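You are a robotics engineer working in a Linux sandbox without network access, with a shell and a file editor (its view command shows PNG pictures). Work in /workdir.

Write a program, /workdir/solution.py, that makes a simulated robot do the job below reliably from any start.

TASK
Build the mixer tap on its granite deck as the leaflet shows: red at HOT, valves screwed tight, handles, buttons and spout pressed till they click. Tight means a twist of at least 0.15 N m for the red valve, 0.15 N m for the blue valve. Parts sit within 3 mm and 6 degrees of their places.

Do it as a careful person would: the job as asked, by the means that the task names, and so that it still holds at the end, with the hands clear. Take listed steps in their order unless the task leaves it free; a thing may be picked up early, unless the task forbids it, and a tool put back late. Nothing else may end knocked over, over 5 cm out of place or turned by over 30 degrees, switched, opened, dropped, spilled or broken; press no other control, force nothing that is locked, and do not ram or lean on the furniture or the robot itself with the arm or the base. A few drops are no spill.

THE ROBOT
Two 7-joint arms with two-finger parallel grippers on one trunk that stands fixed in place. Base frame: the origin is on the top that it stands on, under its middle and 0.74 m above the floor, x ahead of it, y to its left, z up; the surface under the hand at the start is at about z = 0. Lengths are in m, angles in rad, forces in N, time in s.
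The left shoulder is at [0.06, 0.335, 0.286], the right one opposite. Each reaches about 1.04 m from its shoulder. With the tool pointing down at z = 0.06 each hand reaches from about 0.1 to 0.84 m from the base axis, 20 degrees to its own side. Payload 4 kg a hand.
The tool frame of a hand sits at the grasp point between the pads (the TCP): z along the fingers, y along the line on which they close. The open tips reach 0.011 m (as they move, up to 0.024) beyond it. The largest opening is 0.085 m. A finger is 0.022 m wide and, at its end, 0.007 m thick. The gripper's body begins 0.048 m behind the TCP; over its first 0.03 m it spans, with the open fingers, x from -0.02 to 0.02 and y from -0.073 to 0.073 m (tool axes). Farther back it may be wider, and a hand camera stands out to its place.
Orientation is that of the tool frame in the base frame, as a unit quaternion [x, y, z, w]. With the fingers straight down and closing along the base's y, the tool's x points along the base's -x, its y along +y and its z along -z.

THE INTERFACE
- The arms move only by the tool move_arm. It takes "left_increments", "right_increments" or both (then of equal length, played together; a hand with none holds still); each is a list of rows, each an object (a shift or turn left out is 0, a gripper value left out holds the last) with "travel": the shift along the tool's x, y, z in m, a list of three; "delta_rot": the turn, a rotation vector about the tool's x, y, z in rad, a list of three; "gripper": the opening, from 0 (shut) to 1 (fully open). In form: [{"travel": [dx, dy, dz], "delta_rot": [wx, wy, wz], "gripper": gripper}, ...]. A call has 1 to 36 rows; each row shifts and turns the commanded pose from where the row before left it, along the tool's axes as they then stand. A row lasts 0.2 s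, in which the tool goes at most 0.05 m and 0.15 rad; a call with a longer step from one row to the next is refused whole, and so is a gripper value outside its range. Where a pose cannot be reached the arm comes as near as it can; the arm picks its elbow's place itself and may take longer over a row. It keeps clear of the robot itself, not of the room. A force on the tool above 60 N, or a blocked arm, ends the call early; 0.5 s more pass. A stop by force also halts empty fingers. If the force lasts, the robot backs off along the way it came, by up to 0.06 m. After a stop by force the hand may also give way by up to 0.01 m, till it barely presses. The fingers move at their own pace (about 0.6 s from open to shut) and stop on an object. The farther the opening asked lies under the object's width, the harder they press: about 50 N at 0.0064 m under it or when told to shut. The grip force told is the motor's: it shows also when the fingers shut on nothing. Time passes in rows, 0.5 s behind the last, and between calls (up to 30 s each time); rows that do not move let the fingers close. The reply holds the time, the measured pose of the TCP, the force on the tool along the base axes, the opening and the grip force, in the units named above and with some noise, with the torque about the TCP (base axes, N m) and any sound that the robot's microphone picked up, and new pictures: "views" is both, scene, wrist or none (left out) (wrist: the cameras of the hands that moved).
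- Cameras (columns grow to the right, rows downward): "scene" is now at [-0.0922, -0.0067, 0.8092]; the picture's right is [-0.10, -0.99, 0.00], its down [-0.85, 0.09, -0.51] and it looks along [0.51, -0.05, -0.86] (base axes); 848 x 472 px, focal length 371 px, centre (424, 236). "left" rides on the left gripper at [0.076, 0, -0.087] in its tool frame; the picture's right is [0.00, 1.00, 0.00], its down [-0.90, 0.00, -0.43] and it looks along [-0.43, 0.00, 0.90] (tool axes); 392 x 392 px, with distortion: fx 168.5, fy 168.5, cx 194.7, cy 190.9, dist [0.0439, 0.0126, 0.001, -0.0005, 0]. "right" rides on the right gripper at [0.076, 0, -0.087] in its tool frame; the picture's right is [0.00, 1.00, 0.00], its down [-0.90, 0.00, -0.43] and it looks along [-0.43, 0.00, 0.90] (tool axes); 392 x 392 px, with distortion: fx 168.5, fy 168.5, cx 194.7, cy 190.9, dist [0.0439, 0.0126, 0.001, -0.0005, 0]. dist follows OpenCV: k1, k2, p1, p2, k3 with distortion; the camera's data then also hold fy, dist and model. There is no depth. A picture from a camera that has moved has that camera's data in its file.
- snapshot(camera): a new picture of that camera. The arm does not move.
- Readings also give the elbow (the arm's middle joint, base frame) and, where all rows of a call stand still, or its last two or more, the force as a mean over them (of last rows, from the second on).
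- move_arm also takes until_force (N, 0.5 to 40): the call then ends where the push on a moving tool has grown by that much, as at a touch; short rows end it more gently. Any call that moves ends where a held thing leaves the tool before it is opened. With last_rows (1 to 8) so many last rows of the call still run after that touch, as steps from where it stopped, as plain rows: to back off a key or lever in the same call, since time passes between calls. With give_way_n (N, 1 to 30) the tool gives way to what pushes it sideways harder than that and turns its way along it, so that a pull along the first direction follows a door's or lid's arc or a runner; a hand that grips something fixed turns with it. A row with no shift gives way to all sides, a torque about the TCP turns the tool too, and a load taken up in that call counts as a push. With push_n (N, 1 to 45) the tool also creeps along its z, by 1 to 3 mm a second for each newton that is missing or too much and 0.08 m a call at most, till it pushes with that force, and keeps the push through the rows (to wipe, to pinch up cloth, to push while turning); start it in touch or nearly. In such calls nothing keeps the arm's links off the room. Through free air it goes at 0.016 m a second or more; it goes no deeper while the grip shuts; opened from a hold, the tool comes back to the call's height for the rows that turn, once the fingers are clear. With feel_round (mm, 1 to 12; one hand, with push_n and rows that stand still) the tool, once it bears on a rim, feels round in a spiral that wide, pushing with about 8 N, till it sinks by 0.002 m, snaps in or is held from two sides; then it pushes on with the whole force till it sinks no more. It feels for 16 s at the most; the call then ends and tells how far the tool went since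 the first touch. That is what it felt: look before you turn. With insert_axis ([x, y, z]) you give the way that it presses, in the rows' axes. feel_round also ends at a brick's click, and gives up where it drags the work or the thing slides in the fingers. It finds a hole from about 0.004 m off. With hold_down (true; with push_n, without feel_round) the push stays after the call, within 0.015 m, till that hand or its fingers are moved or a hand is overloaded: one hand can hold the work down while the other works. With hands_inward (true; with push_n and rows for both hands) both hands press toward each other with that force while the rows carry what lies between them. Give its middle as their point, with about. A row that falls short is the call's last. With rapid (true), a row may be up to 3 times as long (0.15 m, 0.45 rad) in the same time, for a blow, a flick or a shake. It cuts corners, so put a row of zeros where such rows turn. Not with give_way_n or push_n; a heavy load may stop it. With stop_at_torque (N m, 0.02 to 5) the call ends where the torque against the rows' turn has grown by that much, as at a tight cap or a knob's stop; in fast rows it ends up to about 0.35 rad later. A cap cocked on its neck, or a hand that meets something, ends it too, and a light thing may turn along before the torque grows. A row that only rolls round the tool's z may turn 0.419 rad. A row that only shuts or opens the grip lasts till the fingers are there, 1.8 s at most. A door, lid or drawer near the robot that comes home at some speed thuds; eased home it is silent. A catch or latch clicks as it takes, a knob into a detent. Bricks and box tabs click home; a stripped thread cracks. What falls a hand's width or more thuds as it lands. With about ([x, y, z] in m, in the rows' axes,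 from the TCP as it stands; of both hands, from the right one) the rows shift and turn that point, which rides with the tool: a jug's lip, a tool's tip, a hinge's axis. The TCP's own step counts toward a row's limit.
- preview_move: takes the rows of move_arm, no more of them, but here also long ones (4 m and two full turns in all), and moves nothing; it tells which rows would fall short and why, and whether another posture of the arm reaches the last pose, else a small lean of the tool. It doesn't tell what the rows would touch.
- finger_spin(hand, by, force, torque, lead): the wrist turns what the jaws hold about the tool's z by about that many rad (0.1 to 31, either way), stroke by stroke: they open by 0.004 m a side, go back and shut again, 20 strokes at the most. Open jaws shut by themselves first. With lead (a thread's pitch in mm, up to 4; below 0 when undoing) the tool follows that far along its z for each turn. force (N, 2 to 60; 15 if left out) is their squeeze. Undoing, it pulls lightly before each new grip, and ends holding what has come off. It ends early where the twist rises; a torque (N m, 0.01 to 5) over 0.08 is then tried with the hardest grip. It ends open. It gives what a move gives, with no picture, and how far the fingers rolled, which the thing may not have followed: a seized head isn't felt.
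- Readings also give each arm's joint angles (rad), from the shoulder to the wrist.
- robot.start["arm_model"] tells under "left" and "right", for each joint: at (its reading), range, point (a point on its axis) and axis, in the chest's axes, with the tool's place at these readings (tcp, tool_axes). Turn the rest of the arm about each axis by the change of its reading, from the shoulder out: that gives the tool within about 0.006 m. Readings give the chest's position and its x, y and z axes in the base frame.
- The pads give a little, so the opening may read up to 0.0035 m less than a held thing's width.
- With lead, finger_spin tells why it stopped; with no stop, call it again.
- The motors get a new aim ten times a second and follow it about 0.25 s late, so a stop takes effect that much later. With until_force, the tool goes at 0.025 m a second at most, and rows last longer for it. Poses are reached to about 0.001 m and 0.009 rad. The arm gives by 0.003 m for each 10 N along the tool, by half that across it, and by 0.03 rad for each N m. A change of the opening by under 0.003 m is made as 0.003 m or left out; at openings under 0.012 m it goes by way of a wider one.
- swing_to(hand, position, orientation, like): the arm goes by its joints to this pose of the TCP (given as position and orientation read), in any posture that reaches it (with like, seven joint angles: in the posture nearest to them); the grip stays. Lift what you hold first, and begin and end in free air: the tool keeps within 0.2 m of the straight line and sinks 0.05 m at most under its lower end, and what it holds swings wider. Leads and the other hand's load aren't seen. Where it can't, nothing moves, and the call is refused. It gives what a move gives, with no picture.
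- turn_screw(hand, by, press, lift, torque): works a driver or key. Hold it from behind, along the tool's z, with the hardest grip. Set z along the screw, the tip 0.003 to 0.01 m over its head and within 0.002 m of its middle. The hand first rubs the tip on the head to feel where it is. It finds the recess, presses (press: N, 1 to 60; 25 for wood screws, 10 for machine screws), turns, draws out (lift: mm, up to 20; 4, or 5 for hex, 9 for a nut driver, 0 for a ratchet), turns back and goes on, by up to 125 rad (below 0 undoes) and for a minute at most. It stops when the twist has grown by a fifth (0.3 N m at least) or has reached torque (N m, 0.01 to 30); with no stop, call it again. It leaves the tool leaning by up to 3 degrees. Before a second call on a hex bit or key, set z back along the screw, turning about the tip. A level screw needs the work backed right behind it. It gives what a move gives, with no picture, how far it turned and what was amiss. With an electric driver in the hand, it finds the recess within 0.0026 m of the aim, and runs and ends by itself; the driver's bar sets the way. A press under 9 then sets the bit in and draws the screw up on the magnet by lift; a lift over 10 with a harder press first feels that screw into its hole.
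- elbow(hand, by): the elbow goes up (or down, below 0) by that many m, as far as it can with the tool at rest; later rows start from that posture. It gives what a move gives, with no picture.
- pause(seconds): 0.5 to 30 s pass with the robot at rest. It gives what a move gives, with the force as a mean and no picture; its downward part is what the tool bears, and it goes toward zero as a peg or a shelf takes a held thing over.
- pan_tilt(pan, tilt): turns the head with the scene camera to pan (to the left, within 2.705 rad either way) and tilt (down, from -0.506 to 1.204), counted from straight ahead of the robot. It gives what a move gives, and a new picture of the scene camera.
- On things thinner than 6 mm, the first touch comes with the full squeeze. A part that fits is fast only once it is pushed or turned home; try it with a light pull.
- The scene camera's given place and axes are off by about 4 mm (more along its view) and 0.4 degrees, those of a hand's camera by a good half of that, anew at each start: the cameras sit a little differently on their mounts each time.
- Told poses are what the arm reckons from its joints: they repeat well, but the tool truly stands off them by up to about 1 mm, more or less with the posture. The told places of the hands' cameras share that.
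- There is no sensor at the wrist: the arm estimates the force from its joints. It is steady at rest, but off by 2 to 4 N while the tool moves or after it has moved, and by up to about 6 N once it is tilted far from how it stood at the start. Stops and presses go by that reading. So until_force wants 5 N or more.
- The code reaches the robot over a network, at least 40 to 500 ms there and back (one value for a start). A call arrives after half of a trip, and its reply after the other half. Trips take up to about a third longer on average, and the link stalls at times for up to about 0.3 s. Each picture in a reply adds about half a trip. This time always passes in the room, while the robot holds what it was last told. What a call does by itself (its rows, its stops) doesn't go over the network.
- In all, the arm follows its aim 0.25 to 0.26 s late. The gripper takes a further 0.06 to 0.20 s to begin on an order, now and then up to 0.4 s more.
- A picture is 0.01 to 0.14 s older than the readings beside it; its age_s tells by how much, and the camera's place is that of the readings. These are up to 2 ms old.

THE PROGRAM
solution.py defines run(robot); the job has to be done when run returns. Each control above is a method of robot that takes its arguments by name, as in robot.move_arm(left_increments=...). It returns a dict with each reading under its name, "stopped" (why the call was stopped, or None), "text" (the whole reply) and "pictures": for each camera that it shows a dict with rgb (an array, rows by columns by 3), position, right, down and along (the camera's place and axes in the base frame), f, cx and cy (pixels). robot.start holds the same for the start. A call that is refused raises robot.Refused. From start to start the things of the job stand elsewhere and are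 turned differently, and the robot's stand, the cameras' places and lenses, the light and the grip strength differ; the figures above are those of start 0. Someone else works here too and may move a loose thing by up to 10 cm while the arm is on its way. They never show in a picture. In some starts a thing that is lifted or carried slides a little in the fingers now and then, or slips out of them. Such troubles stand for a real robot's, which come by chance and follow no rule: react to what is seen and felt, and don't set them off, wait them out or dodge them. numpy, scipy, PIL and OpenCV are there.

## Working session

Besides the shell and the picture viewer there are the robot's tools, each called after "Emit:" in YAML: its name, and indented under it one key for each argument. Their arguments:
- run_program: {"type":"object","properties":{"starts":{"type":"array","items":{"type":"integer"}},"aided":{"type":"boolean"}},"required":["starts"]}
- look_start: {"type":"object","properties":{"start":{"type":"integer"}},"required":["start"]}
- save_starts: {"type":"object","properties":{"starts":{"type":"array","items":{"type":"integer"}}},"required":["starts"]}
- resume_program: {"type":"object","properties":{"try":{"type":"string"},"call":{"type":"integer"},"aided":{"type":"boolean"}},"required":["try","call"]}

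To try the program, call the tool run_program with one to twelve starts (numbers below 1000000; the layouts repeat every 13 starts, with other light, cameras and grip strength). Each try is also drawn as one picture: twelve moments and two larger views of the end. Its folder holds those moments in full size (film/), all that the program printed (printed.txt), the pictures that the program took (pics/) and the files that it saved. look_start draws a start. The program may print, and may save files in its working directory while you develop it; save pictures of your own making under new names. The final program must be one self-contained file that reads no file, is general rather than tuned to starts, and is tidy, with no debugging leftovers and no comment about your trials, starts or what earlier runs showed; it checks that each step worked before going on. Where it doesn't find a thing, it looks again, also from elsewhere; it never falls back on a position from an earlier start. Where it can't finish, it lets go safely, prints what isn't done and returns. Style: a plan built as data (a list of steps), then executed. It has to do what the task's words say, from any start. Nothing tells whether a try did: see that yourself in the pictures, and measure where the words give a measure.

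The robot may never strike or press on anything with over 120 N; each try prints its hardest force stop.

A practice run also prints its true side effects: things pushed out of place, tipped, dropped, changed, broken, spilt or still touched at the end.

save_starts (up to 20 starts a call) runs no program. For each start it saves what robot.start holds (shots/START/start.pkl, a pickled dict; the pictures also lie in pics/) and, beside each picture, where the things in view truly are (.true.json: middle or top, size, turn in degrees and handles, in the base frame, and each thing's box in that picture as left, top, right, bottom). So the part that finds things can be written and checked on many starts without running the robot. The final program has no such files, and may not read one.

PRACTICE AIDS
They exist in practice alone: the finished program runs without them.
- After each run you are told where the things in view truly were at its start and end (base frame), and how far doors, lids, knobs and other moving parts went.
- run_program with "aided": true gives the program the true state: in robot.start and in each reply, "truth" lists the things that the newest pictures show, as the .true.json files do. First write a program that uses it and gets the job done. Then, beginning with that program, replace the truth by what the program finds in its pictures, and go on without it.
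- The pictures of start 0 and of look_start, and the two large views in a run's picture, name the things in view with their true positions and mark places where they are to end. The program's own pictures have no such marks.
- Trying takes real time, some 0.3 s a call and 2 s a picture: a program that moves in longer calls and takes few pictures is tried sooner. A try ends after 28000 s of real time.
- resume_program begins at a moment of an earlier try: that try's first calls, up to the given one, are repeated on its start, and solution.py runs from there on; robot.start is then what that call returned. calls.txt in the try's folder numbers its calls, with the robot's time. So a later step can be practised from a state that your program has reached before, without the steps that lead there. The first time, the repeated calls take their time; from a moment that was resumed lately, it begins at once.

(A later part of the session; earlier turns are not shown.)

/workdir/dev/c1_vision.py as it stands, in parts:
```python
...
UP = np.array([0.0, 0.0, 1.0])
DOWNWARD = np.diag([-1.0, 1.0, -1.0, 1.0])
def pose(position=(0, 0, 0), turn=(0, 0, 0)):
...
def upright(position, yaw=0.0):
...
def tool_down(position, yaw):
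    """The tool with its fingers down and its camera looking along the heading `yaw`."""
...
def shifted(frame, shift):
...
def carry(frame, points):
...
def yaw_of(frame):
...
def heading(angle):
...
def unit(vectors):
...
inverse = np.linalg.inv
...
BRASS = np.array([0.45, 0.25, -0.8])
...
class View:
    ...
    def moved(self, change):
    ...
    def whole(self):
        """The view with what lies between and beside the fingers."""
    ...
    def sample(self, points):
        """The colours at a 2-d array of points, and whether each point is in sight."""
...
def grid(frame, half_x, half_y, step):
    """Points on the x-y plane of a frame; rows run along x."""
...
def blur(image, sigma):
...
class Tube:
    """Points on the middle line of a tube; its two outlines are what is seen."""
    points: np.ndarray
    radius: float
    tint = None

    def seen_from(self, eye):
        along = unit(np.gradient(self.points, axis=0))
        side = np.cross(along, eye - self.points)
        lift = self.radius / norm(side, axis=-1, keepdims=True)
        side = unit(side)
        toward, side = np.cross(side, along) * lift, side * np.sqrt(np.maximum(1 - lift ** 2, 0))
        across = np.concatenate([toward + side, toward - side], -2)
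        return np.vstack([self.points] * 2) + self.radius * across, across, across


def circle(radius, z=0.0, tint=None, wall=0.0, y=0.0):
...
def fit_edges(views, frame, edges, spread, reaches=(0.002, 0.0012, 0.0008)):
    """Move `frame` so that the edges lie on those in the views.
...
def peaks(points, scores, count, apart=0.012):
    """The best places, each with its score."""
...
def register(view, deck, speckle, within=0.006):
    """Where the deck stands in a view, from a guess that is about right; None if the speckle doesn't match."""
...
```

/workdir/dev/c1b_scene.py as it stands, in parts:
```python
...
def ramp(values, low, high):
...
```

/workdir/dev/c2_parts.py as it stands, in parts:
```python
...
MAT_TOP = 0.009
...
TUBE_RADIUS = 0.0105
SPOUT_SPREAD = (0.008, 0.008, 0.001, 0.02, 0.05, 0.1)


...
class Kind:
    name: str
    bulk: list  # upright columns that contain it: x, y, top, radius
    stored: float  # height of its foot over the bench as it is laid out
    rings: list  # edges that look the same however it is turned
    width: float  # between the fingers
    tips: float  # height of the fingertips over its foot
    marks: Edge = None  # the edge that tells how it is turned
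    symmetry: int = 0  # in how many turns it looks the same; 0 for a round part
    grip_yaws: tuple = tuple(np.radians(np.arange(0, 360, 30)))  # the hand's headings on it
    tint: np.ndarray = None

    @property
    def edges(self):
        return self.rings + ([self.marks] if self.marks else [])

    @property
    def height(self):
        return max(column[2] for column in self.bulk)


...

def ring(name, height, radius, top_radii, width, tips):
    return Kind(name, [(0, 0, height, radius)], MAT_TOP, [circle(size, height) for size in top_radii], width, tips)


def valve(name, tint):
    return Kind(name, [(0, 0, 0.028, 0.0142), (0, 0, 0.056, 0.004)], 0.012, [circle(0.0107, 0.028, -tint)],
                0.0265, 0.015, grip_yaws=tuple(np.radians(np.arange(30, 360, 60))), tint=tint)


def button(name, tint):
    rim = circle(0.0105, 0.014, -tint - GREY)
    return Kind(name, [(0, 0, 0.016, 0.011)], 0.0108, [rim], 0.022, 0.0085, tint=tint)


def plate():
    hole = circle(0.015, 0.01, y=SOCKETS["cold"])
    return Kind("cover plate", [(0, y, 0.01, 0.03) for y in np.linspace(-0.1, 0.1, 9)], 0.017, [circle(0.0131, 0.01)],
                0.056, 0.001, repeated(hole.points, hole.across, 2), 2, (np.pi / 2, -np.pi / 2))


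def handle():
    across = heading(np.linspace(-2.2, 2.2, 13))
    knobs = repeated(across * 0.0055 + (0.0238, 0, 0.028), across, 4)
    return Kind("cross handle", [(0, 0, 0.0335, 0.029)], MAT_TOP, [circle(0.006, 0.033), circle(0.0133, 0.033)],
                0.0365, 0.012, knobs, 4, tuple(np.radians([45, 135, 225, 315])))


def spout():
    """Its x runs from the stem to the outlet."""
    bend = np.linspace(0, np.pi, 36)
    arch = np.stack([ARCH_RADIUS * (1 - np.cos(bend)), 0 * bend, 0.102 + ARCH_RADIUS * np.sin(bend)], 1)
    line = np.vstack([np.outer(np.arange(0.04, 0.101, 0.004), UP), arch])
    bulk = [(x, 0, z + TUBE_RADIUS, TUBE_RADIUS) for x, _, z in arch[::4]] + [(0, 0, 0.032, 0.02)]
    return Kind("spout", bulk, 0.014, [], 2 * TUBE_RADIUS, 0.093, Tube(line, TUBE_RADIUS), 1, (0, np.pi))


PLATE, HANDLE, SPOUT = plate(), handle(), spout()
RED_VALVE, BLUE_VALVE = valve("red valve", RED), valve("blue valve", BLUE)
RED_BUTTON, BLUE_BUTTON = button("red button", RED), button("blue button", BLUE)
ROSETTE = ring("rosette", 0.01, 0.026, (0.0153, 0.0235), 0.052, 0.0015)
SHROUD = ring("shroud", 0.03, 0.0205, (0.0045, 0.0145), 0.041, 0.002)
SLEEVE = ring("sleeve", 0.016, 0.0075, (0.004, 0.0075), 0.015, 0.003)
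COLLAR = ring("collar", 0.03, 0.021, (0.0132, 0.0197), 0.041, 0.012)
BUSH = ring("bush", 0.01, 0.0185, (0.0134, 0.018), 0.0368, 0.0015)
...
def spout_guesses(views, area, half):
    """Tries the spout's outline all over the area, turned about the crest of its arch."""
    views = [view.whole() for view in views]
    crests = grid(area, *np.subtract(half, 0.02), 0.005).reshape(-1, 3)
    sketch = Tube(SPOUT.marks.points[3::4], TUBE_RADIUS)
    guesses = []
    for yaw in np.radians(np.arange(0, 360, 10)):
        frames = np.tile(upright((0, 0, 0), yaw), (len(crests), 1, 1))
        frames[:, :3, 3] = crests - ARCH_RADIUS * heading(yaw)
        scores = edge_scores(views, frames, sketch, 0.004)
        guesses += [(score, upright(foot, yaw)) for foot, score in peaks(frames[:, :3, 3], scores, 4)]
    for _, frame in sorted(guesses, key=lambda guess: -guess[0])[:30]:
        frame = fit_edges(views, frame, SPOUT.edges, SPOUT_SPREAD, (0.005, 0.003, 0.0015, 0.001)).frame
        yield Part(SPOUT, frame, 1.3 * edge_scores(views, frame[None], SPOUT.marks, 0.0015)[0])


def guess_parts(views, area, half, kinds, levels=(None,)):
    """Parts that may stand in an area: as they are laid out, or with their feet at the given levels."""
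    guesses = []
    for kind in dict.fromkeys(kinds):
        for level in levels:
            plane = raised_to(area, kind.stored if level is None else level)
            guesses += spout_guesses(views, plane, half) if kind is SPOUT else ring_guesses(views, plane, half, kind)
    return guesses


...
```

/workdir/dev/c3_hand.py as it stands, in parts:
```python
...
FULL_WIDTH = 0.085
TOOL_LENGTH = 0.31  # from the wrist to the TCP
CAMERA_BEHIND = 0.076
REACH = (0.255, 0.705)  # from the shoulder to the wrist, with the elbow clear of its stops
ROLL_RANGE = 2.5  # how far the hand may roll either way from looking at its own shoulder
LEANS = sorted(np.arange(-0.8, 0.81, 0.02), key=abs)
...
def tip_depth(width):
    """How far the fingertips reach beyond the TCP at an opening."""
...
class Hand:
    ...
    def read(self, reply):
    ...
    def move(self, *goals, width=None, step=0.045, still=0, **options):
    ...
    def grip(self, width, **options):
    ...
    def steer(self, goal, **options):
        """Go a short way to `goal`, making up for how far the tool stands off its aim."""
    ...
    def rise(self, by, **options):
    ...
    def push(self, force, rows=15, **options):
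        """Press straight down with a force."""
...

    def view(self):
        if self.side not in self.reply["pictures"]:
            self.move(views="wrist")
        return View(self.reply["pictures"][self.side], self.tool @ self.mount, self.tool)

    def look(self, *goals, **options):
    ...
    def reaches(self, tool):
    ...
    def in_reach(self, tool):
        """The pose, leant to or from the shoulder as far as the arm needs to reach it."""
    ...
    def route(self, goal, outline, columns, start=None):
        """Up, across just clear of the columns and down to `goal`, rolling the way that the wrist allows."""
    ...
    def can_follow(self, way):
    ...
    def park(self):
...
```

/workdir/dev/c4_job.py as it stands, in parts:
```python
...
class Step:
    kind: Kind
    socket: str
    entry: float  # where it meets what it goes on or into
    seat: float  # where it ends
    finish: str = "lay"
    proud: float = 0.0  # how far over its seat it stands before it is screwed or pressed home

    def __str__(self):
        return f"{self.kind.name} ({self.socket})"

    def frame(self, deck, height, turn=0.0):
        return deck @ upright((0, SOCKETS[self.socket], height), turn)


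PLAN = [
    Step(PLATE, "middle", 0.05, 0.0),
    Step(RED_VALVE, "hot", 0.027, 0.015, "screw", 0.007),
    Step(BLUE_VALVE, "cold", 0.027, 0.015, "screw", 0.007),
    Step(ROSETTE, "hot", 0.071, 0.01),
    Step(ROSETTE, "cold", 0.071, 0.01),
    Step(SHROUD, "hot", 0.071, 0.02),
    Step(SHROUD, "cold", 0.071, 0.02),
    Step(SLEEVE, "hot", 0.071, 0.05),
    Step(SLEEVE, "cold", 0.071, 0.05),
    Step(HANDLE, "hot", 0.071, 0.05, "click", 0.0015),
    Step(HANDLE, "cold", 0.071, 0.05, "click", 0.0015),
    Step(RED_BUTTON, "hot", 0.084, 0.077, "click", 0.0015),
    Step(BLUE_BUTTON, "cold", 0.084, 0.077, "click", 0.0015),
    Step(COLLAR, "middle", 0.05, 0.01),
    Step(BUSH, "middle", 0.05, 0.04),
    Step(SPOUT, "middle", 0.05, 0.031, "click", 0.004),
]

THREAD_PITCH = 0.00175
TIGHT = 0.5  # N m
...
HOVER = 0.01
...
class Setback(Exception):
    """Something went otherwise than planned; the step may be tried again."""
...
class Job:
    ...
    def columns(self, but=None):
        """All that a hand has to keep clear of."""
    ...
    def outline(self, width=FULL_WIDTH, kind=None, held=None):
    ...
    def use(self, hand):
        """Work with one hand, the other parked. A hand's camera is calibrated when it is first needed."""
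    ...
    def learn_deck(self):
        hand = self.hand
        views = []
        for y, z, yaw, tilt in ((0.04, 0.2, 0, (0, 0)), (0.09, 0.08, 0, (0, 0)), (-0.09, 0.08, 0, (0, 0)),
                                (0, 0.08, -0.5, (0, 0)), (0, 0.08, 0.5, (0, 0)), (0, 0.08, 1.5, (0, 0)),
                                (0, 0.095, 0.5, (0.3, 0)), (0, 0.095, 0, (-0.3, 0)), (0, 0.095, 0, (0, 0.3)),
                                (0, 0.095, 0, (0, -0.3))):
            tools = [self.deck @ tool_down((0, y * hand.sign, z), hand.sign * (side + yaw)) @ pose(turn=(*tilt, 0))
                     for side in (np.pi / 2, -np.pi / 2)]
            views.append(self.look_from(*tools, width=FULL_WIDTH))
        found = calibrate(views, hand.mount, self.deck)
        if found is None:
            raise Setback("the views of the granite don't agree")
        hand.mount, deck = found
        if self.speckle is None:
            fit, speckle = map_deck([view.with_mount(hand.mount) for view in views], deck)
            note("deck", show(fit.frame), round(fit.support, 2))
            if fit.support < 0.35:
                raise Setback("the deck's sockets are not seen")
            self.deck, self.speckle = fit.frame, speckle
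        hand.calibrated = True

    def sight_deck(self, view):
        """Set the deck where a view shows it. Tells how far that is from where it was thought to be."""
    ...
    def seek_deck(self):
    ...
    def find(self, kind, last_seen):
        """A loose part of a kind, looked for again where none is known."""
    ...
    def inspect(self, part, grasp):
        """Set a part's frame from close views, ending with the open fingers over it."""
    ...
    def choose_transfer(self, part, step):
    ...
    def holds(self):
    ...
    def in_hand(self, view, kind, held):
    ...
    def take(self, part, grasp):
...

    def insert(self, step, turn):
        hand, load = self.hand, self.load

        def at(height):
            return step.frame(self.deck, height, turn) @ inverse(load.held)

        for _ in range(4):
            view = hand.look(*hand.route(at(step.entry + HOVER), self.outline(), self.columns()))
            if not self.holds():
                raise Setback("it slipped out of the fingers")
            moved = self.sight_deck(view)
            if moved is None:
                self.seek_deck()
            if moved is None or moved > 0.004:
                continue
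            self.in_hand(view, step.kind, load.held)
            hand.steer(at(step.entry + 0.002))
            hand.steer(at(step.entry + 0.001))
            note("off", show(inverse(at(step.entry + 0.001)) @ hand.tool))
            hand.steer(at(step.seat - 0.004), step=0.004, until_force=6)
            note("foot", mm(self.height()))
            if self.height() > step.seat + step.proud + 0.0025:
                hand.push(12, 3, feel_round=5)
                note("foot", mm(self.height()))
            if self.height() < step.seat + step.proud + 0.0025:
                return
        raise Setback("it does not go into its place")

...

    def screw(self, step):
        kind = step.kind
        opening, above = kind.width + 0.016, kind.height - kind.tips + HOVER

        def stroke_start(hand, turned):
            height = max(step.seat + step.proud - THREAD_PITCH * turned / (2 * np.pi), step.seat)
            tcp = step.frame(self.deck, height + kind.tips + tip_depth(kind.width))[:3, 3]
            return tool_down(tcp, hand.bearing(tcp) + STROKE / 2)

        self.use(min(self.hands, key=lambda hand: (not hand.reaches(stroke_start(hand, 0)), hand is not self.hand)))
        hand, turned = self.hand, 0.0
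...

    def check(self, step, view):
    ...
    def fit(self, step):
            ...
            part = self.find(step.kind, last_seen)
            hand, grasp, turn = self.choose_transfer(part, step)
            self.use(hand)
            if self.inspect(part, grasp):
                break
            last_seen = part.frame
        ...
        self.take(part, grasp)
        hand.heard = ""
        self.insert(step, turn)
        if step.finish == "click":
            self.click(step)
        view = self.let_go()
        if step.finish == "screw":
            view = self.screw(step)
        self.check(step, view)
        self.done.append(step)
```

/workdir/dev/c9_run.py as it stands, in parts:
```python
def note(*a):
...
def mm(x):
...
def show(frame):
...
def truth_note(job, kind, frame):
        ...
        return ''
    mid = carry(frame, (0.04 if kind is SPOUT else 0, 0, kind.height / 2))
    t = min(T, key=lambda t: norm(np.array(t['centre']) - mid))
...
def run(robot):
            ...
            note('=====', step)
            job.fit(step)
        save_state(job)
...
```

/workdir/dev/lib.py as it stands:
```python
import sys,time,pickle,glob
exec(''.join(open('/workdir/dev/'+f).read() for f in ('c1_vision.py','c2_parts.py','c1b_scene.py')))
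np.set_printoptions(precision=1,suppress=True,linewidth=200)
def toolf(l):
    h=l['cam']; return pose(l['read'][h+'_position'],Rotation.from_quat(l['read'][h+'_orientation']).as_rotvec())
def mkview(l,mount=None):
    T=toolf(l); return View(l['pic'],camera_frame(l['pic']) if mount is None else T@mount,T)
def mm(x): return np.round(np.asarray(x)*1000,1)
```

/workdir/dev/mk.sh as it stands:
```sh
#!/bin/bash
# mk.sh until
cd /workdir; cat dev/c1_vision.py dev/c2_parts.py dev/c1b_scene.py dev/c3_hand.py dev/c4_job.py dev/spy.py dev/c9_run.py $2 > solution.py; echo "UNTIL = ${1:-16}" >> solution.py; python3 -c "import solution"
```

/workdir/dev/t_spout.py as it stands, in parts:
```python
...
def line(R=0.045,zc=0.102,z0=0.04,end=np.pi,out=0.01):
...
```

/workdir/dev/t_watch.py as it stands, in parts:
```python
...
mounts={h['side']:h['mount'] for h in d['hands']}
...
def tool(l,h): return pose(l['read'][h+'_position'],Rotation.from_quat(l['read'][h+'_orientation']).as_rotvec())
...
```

View /tmp/a.png

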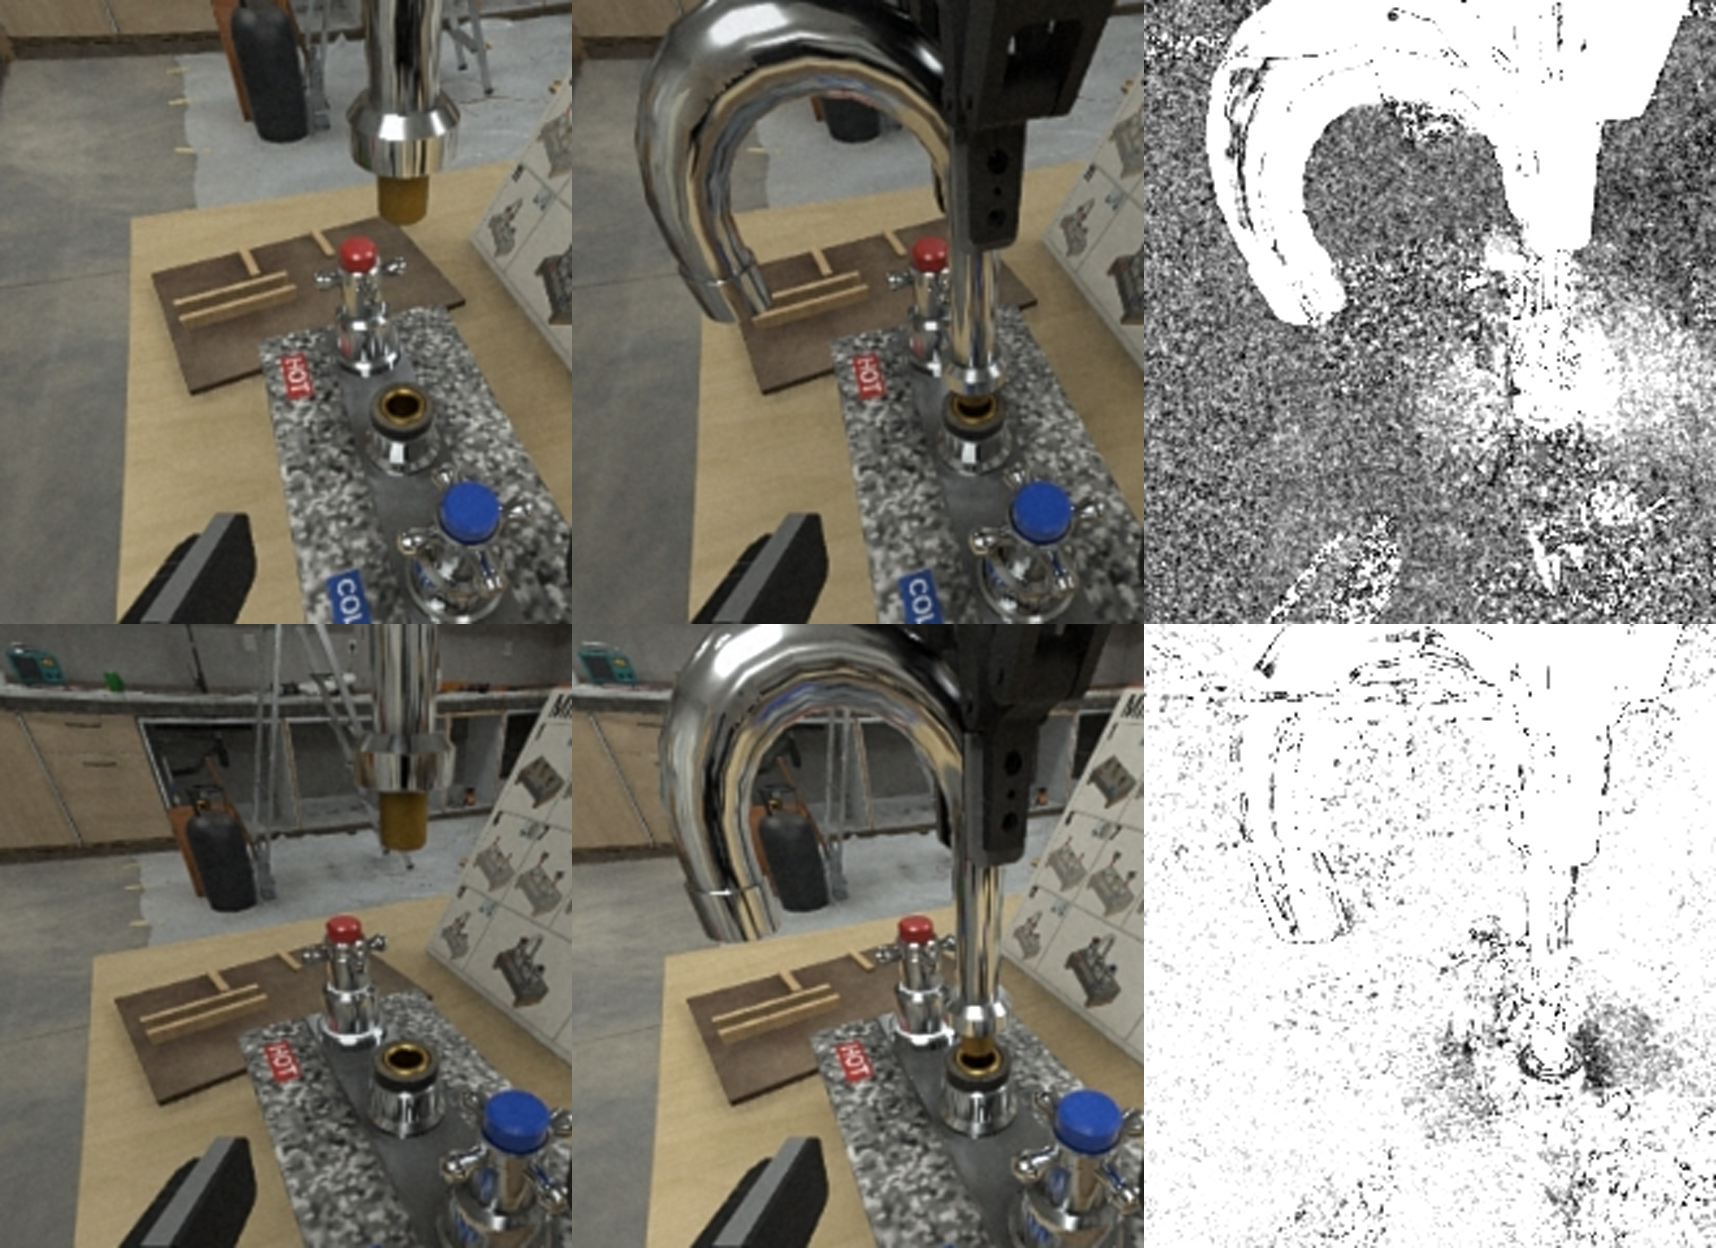

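```bash
cd /workdir; cat > dev/t_watch2.py <<'EOF'
__name__='x'
exec(open('/workdir/dev/t_watch.py').read())
L=pickle.load(open('/workdir/runs/018_start1/log.pkl','rb'))
deck,held=pickle.load(open('/workdir/runs/018_start1/held.pkl','rb'))
ims=[]
for i in (5,9,10):
    v=mkview(L[i],mounts['left']); seen=register(v,deck,speckle); print('reg',mm((inverse(deck)@seen)[:3,3])); v=v.moved(deck@inverse(seen)).whole()
    f=tool(L[i],'right')@held
    eye=carry(inverse(f),v.eye); print('eye',mm(eye))
    side=unit(np.cross(UP,eye))
    xs=np.arange(-300,301)*1e-4; zs=np.arange(600,-201,-1)*1e-4
    P=xs[None,:,None]*side+zs[:,None,None]*UP
    c,_=v.sample(carry(f,P)); im=np.clip(255*(np.maximum(c,0)/255)**.75,0,255).astype(np.uint8)[...,::-1].copy()
    for k in range(0,801,50): cv2.line(im,(0,k),(25 if k%100==0 else 10,k),(0,0,255),1); cv2.line(im,(k,0),(k,25 if k%100==0 else 10),(0,0,255),1)
    cv2.drawMarker(im,(300,600),(0,255,0))
    ims.append(im)
cv2.imwrite('/tmp/a.png',np.hstack(ims))
EOF
python3 dev/t_watch2.py
```

```text
[('left', False), ('right', True)]
reg [-2.4  0.   1.5]
eye [ 49.6 155.5  83.3]
reg [-1.8  0.3  1.3]
eye [ 83.2 169.1  43.7]
reg [-2.1  0.4  1.3]
eye [ 84.3 169.3 143.4]
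```

View /tmp/a.png

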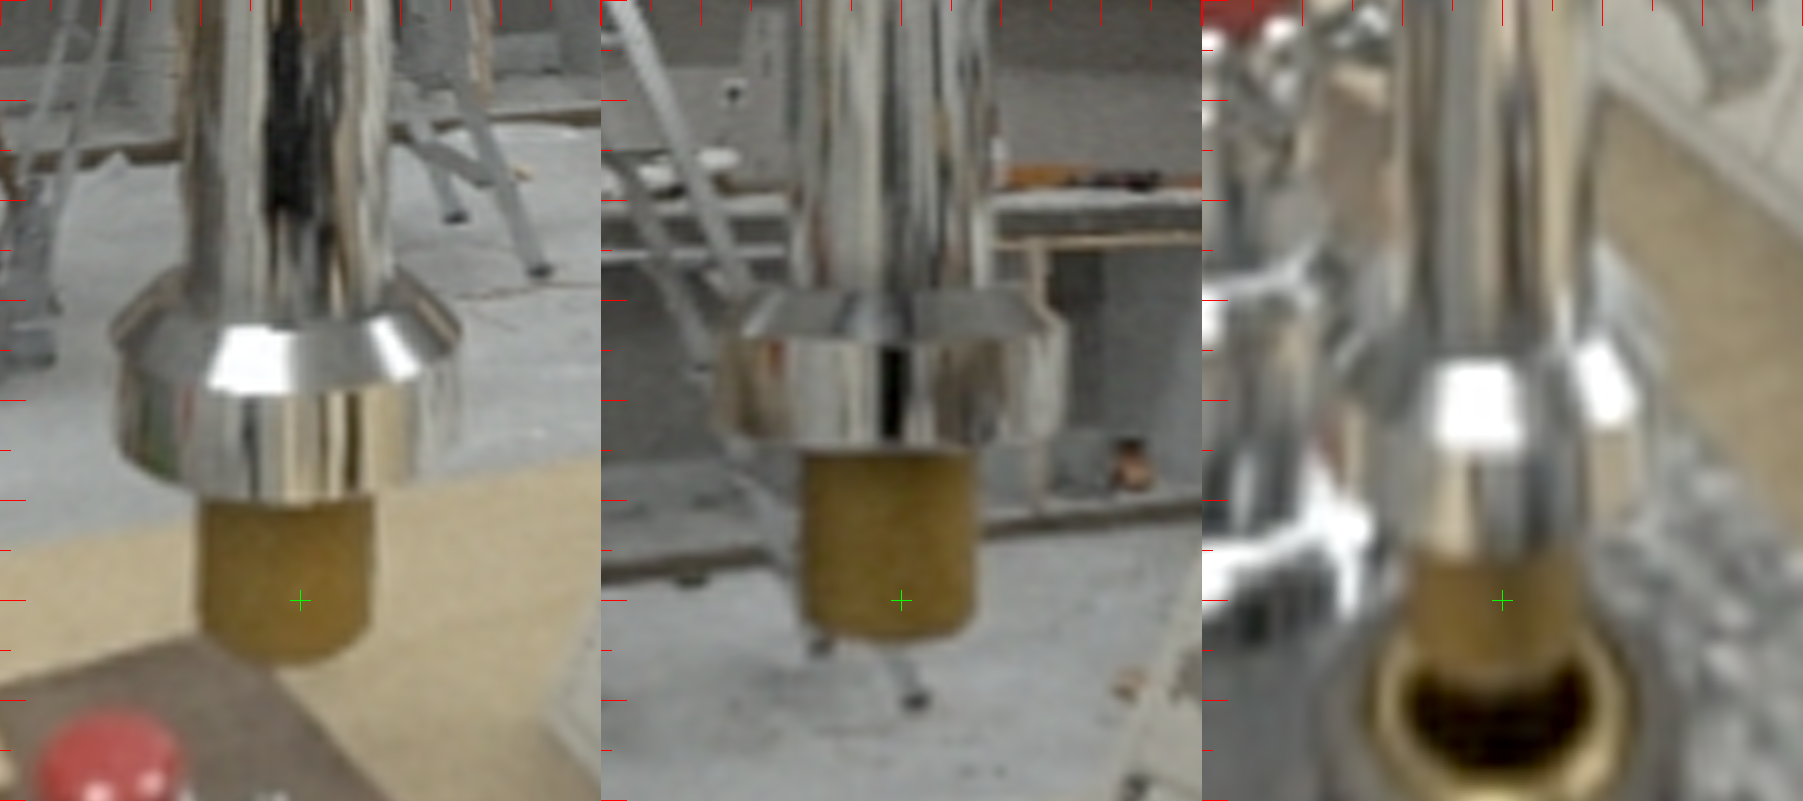

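```bash
cd /workdir; python3 - <<'EOF'
import re
def sub(path, pairs):
    s=open(path).read()
    for a,b in pairs:
        assert s.count(a)==1,(path,a,s.count(a))
        s=s.replace(a,b)
    open(path,'w').write(s)
sub('dev/c1_vision.py',[("    radius: float\n    tint = None\n","    radius: float\n    tint: np.ndarray = None\n")])
sub('dev/c2_parts.py',[
("SPOUT_SPREAD = (0.008, 0.008, 0.001, 0.02, 0.05, 0.1)\n",
 "SPOUT_LEAN = pose(turn=(0, 0.05, 0))  # its weight tips it so far in its stand\nSPOUT_SPREAD = (0.008, 0.008, 0.001, 0.003, 0.005, 0.1)\n"
 "SPIGOT = Tube(np.outer(np.linspace(0.003, 0.012, 16), UP), 0.0087, -BRASS)\n"),
("    tips: float  # height of the fingertips over its foot\n",
 "    tips: float  # height of the fingertips over its foot\n    shoulder: tuple  # where the fingertips can press on it: their opening, and the height over its foot\n"),
("""def ring(name, height, radius, top_radii, width, tips):
    return Kind(name, [(0, 0, height, radius)], MAT_TOP, [circle(size, height) for size in top_radii], width, tips)
""","""def ring(name, height, radius, top_radii, width, tips):
    rims = [circle(size, height) for size in top_radii]
    return Kind(name, [(0, 0, height, radius)], MAT_TOP, rims, width, tips, (2 * top_radii[0] + 0.003, height))
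"""),
("0.0265, 0.015, grip_yaws","0.0265, 0.015, (0.012, 0.028), grip_yaws"),
("0.022, 0.0085, tint=tint","0.022, 0.0085, (0, 0.0155), tint=tint"),
("0.056, 0.001, repeated","0.056, 0.001, (0.034, 0.01), repeated"),
("0.0365, 0.012, knobs","0.0365, 0.012, (0.013, 0.033), knobs"),
("0.102 + ARCH","0.104 + ARCH"),("np.arange(0.04, 0.101, 0.004)","np.arange(0.042, 0.103, 0.004)"),
("""    return Kind("spout", bulk, 0.014, [], 2 * TUBE_RADIUS, 0.093, Tube(line, TUBE_RADIUS), 1, (0, np.pi))""",
 """    return Kind("spout", bulk, 0.012, [], 2 * TUBE_RADIUS, 0.095, (0.024, 0.034), Tube(line, TUBE_RADIUS), 1, (0, np.pi))"""),
("""        frames = np.tile(upright((0, 0, 0), yaw), (len(crests), 1, 1))""","""        frames = np.tile(upright((0, 0, 0), yaw) @ SPOUT_LEAN, (len(crests), 1, 1))"""),
("guesses += [(score, upright(foot, yaw)) for","guesses += [(score, upright(foot, yaw) @ SPOUT_LEAN) for"),
("def guess_parts(",'''def find_spigot(view, frame):
    """The foot of a spout that hangs at about `frame`, from a side view of its brass spigot; None if not seen."""
    points = grid(frame @ pose((0, 0, 0.007), (np.pi / 2, 0, 0)), 0.045, 0.035, 0.001)
    colours, seen = view.sample(points)
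    brass = seen * ramp((colours[..., 1] - colours[..., 2]) / (colours.sum(2) + 15), 0.1, 0.22)
    middle, _ = next(peaks(points, blur(cv2.blur(brass, (17, 19)) - cv2.blur(brass, (25, 27)), 1), 1))
    guess = shifted(frame, middle - carry(frame, (0, 0, 0.007)))
    fit = fit_edges([view], guess, [SPIGOT], (0.003, 0, 0, 0, 0, 0))
    return fit.frame[:3, 3] if fit.support > 0.5 else None


def guess_parts('''),
])
EOF
cat > dev/t_watch3.py <<'EOF'
__name__='x'
exec(open('/workdir/dev/t_watch.py').read())
L=pickle.load(open('/workdir/runs/018_start1/log.pkl','rb'))
deck,held=pickle.load(open('/workdir/runs/018_start1/held.pkl','rb'))
for i in (5,9):
    v=mkview(L[i],mounts['left']); seen=register(v,deck,speckle); v=v.moved(deck@inverse(seen)).whole()
    f=tool(L[i],'right')@held
    for d in ((0,0,0),(0.012,0,0.005),(-0.02,0,-0.01),(0.0035,0,0.0015)):
        p=find_spigot(v,f@pose(d)); print(i,None if p is None else mm(carry(inverse(f),p)))
EOF
python3 dev/t_watch3.py
```

```text
[('left', False), ('right', True)]
5 [ 1.6 -0.  -5. ]
5 [ 1.6 -0.  -5. ]
5 [ 1.6 -0.  -5. ]
5 [ 1.6  0.  -4.5]
9 [ 1.3 -0.  -1. ]
9 [ 1.3 -0.  -1. ]
9 [ 1.3 -0.  -1. ]
9 [ 1.3 -0.  -1.5]
```

```bash
cd /workdir; cp dev/c4_job.py dev/c4_job_old.py; python3 - <<'EOF'
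def sub(path, pairs):
    s=open(path).read()
    for a,b in pairs:
        assert s.count(a)==1,(path,a,s.count(a))
        s=s.replace(a,b)
    open(path,'w').write(s)
sub('dev/c2_parts.py',[("frame @ pose((0, 0, 0.007), (np.pi","frame @ pose((0, 0, 0.008), (np.pi"),("carry(frame, (0, 0, 0.007))","carry(frame, (0, 0, 0.008))")])
s=open('dev/c4_job.py').read()
a=s.index("PLAN = ["); b=s.index("THREAD_PITCH")
s=s[:a]+'''PLAN = [
    Step(PLATE, "middle", 0.05, 0.022, 0.0),
    Step(RED_VALVE, "hot", 0.027, 0.0245, 0.015, "screw", 0.007),
    Step(BLUE_VALVE, "cold", 0.027, 0.0245, 0.015, "screw", 0.007),
    Step(ROSETTE, "hot", 0.071, 0.022, 0.01),
    Step(ROSETTE, "cold", 0.071, 0.022, 0.01),
    Step(SHROUD, "hot", 0.071, 0.034, 0.02),
    Step(SHROUD, "cold", 0.071, 0.034, 0.02),
    Step(SLEEVE, "hot", 0.071, 0.063, 0.05),
    Step(SLEEVE, "cold", 0.071, 0.063, 0.05),
    Step(HANDLE, "hot", 0.071, 0.058, 0.05, "click", 0.0015),
    Step(HANDLE, "cold", 0.071, 0.058, 0.05, "click", 0.0015),
    Step(RED_BUTTON, "hot", 0.084, 0.081, 0.077, "click", 0.0015),
    Step(BLUE_BUTTON, "cold", 0.084, 0.081, 0.077, "click", 0.0015),
    Step(COLLAR, "middle", 0.05, 0.018, 0.01),
    Step(BUSH, "middle", 0.05, 0.045, 0.04),
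    Step(SPOUT, "middle", 0.05, 0.042, 0.031, "click", 0.002),
]

'''+s[b:]
s=s.replace('''    seat: float  # where it ends
''','''    caught: float  # under which it can only be on its way there
    seat: float  # where it ends
''')
a=s.index("    def insert(self"); b=s.index("    def screw(self")
s=s[:a]+'''    def other_hand(self):
        return next(hand for hand in self.hands if hand is not self.hand)

    def watch_spigot(self, step):
        """Show the spout to the other hand's camera, which sees how it hangs in the fingers."""
        hand, other, load = self.hand, self.other_hand(), self.load
        shown = hand.in_reach(step.frame(self.deck, 0.15) @ inverse(load.held))
        hand.move(*hand.route(shown, self.outline(), self.columns()))
        for aside in (0.45, 0.3, 0.15, 0.6):
            yaw = other.sign * (np.pi / 2 - aside)
            watching = self.deck @ tool_down(0.13 * heading(yaw) + 0.115 * UP, yaw) @ pose(turn=(0, 1.25, 0))
            way = [shifted(watching @ pose((0, 0, -0.05)), 0.1 * UP), watching]
            if other.reaches(watching) and other.can_follow(way):
                break
        else:
            return note("no watch")
        view = other.look(*way, width=FULL_WIDTH)
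        other.move(way[0])
        other.park()
        deck, frame = register(view, self.deck, self.speckle), hand.tool @ load.held
        foot = find_spigot(view if deck is None else view.moved(self.deck @ inverse(deck)), frame)
        note("watch", aside, None if deck is None else show(inverse(self.deck) @ deck), None if foot is None else mm(carry(inverse(frame), foot)), truth_note(self, SPOUT, frame))
        if foot is not None:
            x, _, z = carry(inverse(frame), foot)
            pads = SPOUT.tips + 0.015
            load.held = load.held @ pose((0, 0, z + pads), (0, -x / pads, 0)) @ pose((0, 0, -pads))

    def hover(self, step, turn):
        """Bring the held part over its place, with the deck in sight."""
        hand = self.hand
        for _ in range(4):
            over = step.frame(self.deck, step.entry + HOVER, turn) @ inverse(self.load.held)
            view = hand.look(*hand.route(over, self.outline(), self.columns()))
            if not self.holds():
                raise Setback("it slipped out of the fingers")
            moved = self.sight_deck(view)
            if moved is None:
                self.seek_deck()
            elif moved < 0.004:
                return view
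        raise Setback("the deck is not where it is looked for")

    def insert(self, step, turn):
        hand, load = self.hand, self.load

        def at(height):
            return step.frame(self.deck, height, turn) @ inverse(load.held)

        for _ in range(3):
            self.in_hand(self.hover(step, turn), step.kind, load.held)
            if step.kind is SPOUT:
                self.watch_spigot(step)
                self.hover(step, turn)
            hand.steer(at(step.entry + 0.002), step=0.005)
            hand.steer(at(step.entry + 0.001))
            hand.steer(at(step.seat - 0.004), step=0.004, until_force=6)
            note("foot", mm(self.height()))
            if self.height() > step.caught and step.kind is not SPOUT:
                hand.push(10, 3, feel_round=5)
                note("felt", mm(self.height()))
            if self.height() < step.caught:
                return
            hand.rise(step.entry + HOVER - self.height())
        raise Setback("it does not go into its place")

    def let_go(self):
        kind, self.load = self.load.part.kind, None
        self.hand.grip(FULL_WIDTH if kind is SPOUT else kind.width + 0.014)
        self.hand.rise(kind.height - kind.tips + HOVER + 0.01, still=1, views="wrist")
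        return self.hand.view()

    def press(self, step, turn, force):
        """Press on a part in its place with the fingertips. Tells the height at which its foot then stands."""
        hand, kind = self.hand, step.kind
        opening, level = kind.shoulder
        lean = -0.5 * np.cos(turn) if kind is SPOUT else 0

        def tips_at(height):
            tips = step.frame(self.deck, height + level + 0.01 * abs(lean), turn) @ DOWNWARD
            return tips @ pose(turn=(0, lean, 0)) @ pose((0, 0, -tip_depth(opening)))

        near = tips_at(step.caught + 0.004)
        back = near @ pose((0, 0, -max(kind.height - level, step.entry - step.caught - level, 0) - HOVER))
        hand.move(*hand.route(back, self.outline(), self.columns()), width=opening + 0.03 * (kind is SPOUT))
        hand.move(near, step=0.015)
        hand.grip(opening)
        hand.steer(tips_at(step.seat - 0.004), step=0.003, until_force=6)
        note("touched", mm((hand.tool - tips_at(0))[2, 3]))
        hand.bear(force)
        height = (hand.tool - tips_at(0))[2, 3]
        note("pressed", mm(height))
        hand.move(near, width=opening + 0.03 * (kind is SPOUT))
        hand.move(back, step=0.015)
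        return height

'''+s[b:]
a=s.index("        hand.heard = \"\"\n        self.insert")
s=s[:a]+'''        hand.heard = ""
        self.insert(step, turn)
        if step.finish == "click" and "snap" not in hand.heard:
            hand.bear(26)
            note("foot", mm(self.height()))
        high = self.height() > step.seat + step.proud + 0.002
        facing = yaw_of(hand.tool) - yaw_of(self.deck)
        view = self.let_go()
        if step.finish == "screw":
            view = self.screw(step)
        elif step.finish == "click":
            for force in (34, 40):
                if "snap" not in hand.heard:
                    self.press(step, facing, force)
        elif high:
            self.press(step, facing, 12)
        self.check(step, view)
        self.done.append(step)

    def put_back(self):
        hand, load = self.hand, self.load
        if self.holds():
            place = load.part.frame @ inverse(load.held)
            hand.move(*hand.route(shifted(place, 0.03 * UP), self.outline(), self.columns()))
            hand.steer(shifted(place, -0.004 * UP), step=0.004, until_force=6)
            self.loose.append(load.part)
        self.let_go()

    def carry_out(self, step):
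        for _ in range(2):
            try:
                return self.fit(step)
            except Setback as setback:
                note("SETBACK", setback)
                if self.load:
                    self.put_back()
        raise Setback(f"{step}")
'''
s=s.replace('''        hand, grasp, turn = self.choose_transfer(part, step)
            self.use(hand)''','''        hand, grasp, turn = self.choose_transfer(part, step)
            if step.kind is SPOUT and not all(each.calibrated for each in self.hands):
                self.use(next(each for each in self.hands if not each.calibrated))
            self.use(hand)''')
s=s.replace("if fit.support < 0.35:\n            return False","if fit.support < 0.27:\n            return False")
open('dev/c4_job.py','w').write(s)
sub('dev/c3_hand.py',[("    def view(self):",'''    def bear(self, force):
        """Go slowly down on what the hand touches until it pushes back with a force."""
        return self.move(shifted(self.aim, -(force / ARM_STIFFNESS + 0.004) * UP), step=0.002, until_force=force)

    def view(self):'''),("CAMERA_BEHIND = 0.076\n","CAMERA_BEHIND = 0.076\nARM_STIFFNESS = 2000  # N / m\n")])
sub('dev/c9_run.py',[("job.fit(step)","job.carry_out(step)"),("mid = carry(frame, (0.04 if","mid = carry(frame, (0.042 if")])
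EOF
grep -n "lean" dev/c4_job.py | head -20; dev/mk.sh
```

```text
258:        for hand, yaw, lean in itertools.product(self.hands, kind.grip_yaws, GRIP_LEANS):
259:            tips = tool_down((0, 0, kind.tips + 0.011 * abs(lean)), yaw)
260:            grasp = tips @ pose(turn=(0, lean, 0)) @ pose((0, 0, -tip_depth(kind.width)))
264:            taking += 4 * abs(lean) + 0.4 * (hand is not self.hand) + 1.0 * (not hand.calibrated)
278:                note("plan", hand.side, "cost", round(cost, 2), "grasp", round(np.degrees(yaw_of(grasp))), "lean", round(grasp[2, 0], 2), "turn", round(np.degrees(turn)), "room", mm(clearance(taken, hand_outline(part.kind.width + 0.016), columns)))
385:        lean = -0.5 * np.cos(turn) if kind is SPOUT else 0
388:            tips = step.frame(self.deck, height + level + 0.01 * abs(lean), turn) @ DOWNWARD
389:            return tips @ pose(turn=(0, lean, 0)) @ pose((0, 0, -tip_depth(opening)))
```

```bash
cd /workdir; cat > dev/x1.py <<'EOF'


def experiment(job):
    step = PLAN[15]
    part = job.find(SPOUT, None)
    part.frame = upright((*part.frame[:2, 3], 0.012), yaw_of(part.frame)) @ SPOUT_LEAN
    hand, grasp, turn = job.choose_transfer(part, step)
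    job.use(job.hands[0])
    job.use(hand)
    job.inspect(part, grasp)
    note("truth", truth_note(job, step.kind, part.frame))
    job.take(part, grasp)
    job.insert(step, turn)
    facing = yaw_of(hand.tool) - yaw_of(job.deck)
    job.let_go()
    left = job.hands[0]
    yaw = np.pi / 2 - 0.3
    left.move(job.deck @ tool_down(0.15 * heading(yaw) + 0.15 * UP, yaw) @ pose(turn=(0, 1.25, 0)))
    bear = hand.bear
    hand.bear = lambda f: (left.look(), bear(f), left.look())
    job.press(step, facing, 40)
    left.look()
EOF
dev/mk.sh 16 dev/x1.py
```

```text
(no output)
```

Emit:
resume_program:
  try: "015_start1"
  call: 315
  aided: true

```text
start 1: the program ran to its end; ended at 838 s after 58 calls; force stops 0; side effects: none; picture: runs/019_start1/film.png
truly, at the start (base frame, m): granite tap deck middle [0.441, -0.174, 0.062], turned 134.0 degrees; cover plate middle [0.712, -0.401, 0.022], turned -126.0 degrees; flat rosette middle [0.673, -0.233, 0.014], turned 144.0 degrees; bell shroud middle [0.374, 0.062, 0.024], turned 133.0 degrees; spline sleeve middle [0.327, 0.112, 0.017], turned 133.0 degrees; flat rosette middle [0.628, -0.294, 0.014], turned 144.0 degrees; bell shroud middle [0.323, 0.014, 0.024], turned 133.0 degrees; spline sleeve middle [0.283, 0.071, 0.017], turned 133.0 degrees; tall spout collar middle [0.589, -0.366, 0.024], turned 144.0 degrees; spout bush middle [0.575, -0.443, 0.014], turned 144.0 degrees; red valve middle [0.683, -0.33, 0.04], turned 144.0 degrees; cross handle middle [0.263, -0.031, 0.026], turned 133.0 degrees; red button middle [0.239, 0.118, 0.018], turned 133.0 degrees; blue valve middle [0.725, -0.274, 0.04], turned 144.0 degrees; cross handle middle [0.205, -0.087, 0.026], turned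 133.0 degrees; blue button middle [0.28, 0.157, 0.018], turned 133.0 degrees
truly, at the end (base frame, m): granite tap deck middle [0.441, -0.174, 0.062], turned 134.0 degrees; cover plate middle [0.442, -0.174, 0.078], turned 134.0 degrees; flat rosette middle [0.504, -0.238, 0.088], turned 75.0 degrees; bell shroud middle [0.504, -0.238, 0.108], turned 45.0 degrees; flat rosette middle [0.378, -0.11, 0.088], turned 134.0 degrees; bell shroud middle [0.378, -0.108, 0.108], turned 46.0 degrees; tall spout collar middle [0.441, -0.173, 0.098], turned 104.0 degrees; spout bush middle [0.441, -0.174, 0.118], turned 104.0 degrees; cross handle middle [0.504, -0.238, 0.14], turned 45.0 degrees; red button middle [0.504, -0.238, 0.159], turned 15.0 degrees; cross handle middle [0.378, -0.109, 0.14], turned 44.0 degrees; blue button middle [0.378, -0.109, 0.159], turned 45.0 degrees; swan neck spout middle [0.471, -0.144, 0.184], turned 134.0 degrees; handle board middle [0.243, 0.033, 0.016], turned 134.0 degrees; mixer tap leaflet middle [0.318, -0.466, 0.133], turned 136.0 degrees; valve board middle [0.66, -0.362, 0.012], turned 144.0 degrees
resumed /workdir/state/015_start1_264.npy 0.0003316624790355453
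```

```bash
cd /workdir; python3 dev/notes.py runs/019_start1/trace.txt; tail -22 runs/019_start1/trace.txt | cut -c1-190; n=$(python3 -c "import pickle;print(len(pickle.load(open('runs/019_start1/log.pkl','rb'))))"); python3 dev/show.py runs/019_start1/log.pkl /tmp/a.png $((n-3)),$((n-2)),$((n-1)) 60,20,300,260 2.7 3
```

```text
0 plan right cost 0.45 grasp 180 lean 0.0 turn 0 room 74.7 | A [1.1 0.3 0.8] r[1.1 -0.7 29.6] 0.64 | B [-0.2 0.1 -0] r[-0.8 0 0.3] 0.43 AB [0 -0.1 0.1] r[-0.8 0.3 0.7] 0.55 | truth TRUE [0.7 -0.7 0.8] yaw 0 tilt 3 | in hand [0.5 0.5 -0.7] r[-1.9] 0.46 TRUE [0.6 -0.6 0.8] yaw 0 tilt 3 | deck [0.7 -0.1 0.5] r[-1] | in hand [-1.2 0.8 -1.2] r[-14.1] 0.49 TRUE [-0.3 -0.5 -0] | watch 0.45 [-1 -0.2 0.1] r[-0.5] [0.8 -0 -2] TRUE [-0.4 -0.3 0.4] yaw -1 tilt 0 | deck [-0.2 -0 0.4] r[-0.1] | foot 30.9 | <out of reach> | touched 27.3 | <heard: snap > | pressed 26.3
307 808.4 R 2   [ 441.8 -173.3  246.6] yaw -135.6 tilt [-2.2 -5.2] F [-1.3, 0.2, -1.9] T [-0.19, -0.15, 0.15] w 0.0207 50.5 J7 0.9  
308 809.3 R 1   [ 441.8 -173.4  245.8] yaw -135.6 tilt [-2.2 -5.2] F [-1.4, 0.1, -1.8] T [-0.15, -0.21, 0.15] w 0.0207 50.8 J7 0.9  
309 811.6 R 7 {'until_force': 6}  [ 441.3 -173.2  225.5] yaw -135.6 tilt [-2.2 -5.2] F [-0.7, 1.2, -1.9] T [-0.26, -0.1, 0.2] w 0.0207 50.4 J7 0.9  
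      >> stopped in row 7 (right hand): FORCE
foot 30.9
310 813.1 R 1  [85.0] [ 441.4 -173.8  225.1] yaw -135.8 tilt [-9.3 -3.8] F [-0.8, 0.9, 0.5] T [0.05, -0.09, 0.08] w 0.0851 0.0 J7 0.9  
311 815.2 R 7   [ 441.2 -173.7  309.3] yaw -135.8 tilt [-6.7 -4.9] F [-0.6, 0.3, -0.6] T [-0.07, -0.06, -0.02] w 0.0851 0.0 J7 0.9 pic17 
312 820.6 L 14   [381.2  53.1 250.8] yaw 117.1 tilt [ 392.6 -770.9] F [-2.2, -0.9, -0.5] T [0.16, -0.39, 0.28] w 0.0851 0.0 J7 3.1  
      >> left hand out of reach, approached as far as the arm can: row 12 (row 12: joint 4, 7 at its end (1 is at the shoulder); short by 0.011 m and
313 822.1 R 4  [54.0] [ 386.6 -227.1  297.9] yaw -135.5 tilt [344.1 335.4] F [-0.4, 1.5, -0.1] T [-0.11, 0.02, -0.09] w 0.054 0.1 J7 0.5  
314 824.7 R 9   [ 432.7 -181.9  179. ] yaw -135.5 tilt [340.  335.9] F [-0.9, 1.8, -0.1] T [-0.36, -0.14, -0.07] w 0.054 0.2 J7 0.4  
315 826.0 R 1  [24.0] [ 432.8 -181.7  180.1] yaw -135.5 tilt [340.  335.9] F [-0.8, 2.1, -0.1] T [-0.41, 0.02, -0.06] w 0.0241 0.1 J7 0.4  
316 828.1 R 7 {'until_force': 6}  [ 433.  -181.4  161. ] yaw -135.5 tilt [340.  335.9] F [-1.2, 1.8, 2.7] T [-0.27, -0.17, 0.17] w 0.0241 0.6 J7 0.4  
touched 27.3
317 828.9 L 1   [381.3  53.  250.8] yaw 117.1 tilt [ 392.6 -770.9] F [-2.0, -1.3, -0.6] T [0.16, -0.41, 0.31] w 0.0851 0.1 J7 3.1 pic18 
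318 831.6 R 12 {'until_force': 40}  [ 431.5 -182.8  160. ] yaw -135.8 tilt [348.2 336.1] F [-3.6, -1.3, 7.3] T [-0.15, -0.1, -0.09] w 0.0215 1.9 J7 0.4  
      >> heard: snap | stopped in row 9 (right hand): FORCE
319 832.5 L 1   [381.3  53.  250.9] yaw 117.1 tilt [ 392.6 -770.9] F [-1.9, -1.2, -0.6] T [0.19, -0.45, 0.32] w 0.0851 0.0 J7 3.1 pic19 
pressed 26.3
320 834.0 R 1  [54.0] [ 434.7 -181.2  177.5] yaw -135.8 tilt [343.9 332.2] F [-0.9, 0.9, -1.0] T [-0.17, -0.3, -0.11] w 0.0548 0.0 J7 0.4  
321 836.6 R 10   [ 388.1 -226.6  297.1] yaw -135.8 tilt [347.4 333.8] F [-0.5, 1.3, -0.6] T [-0.16, -0.12, -0.02] w 0.0548 0.0 J7 0.5  
322 837.5 L 1   [381.3  53.  250.8] yaw 117.1 tilt [ 392.6 -770.9] F [-2.0, -1.3, -0.6] T [0.2, -0.46, 0.34] w 0.0851 0.0 J7 3.1 pic20 
```

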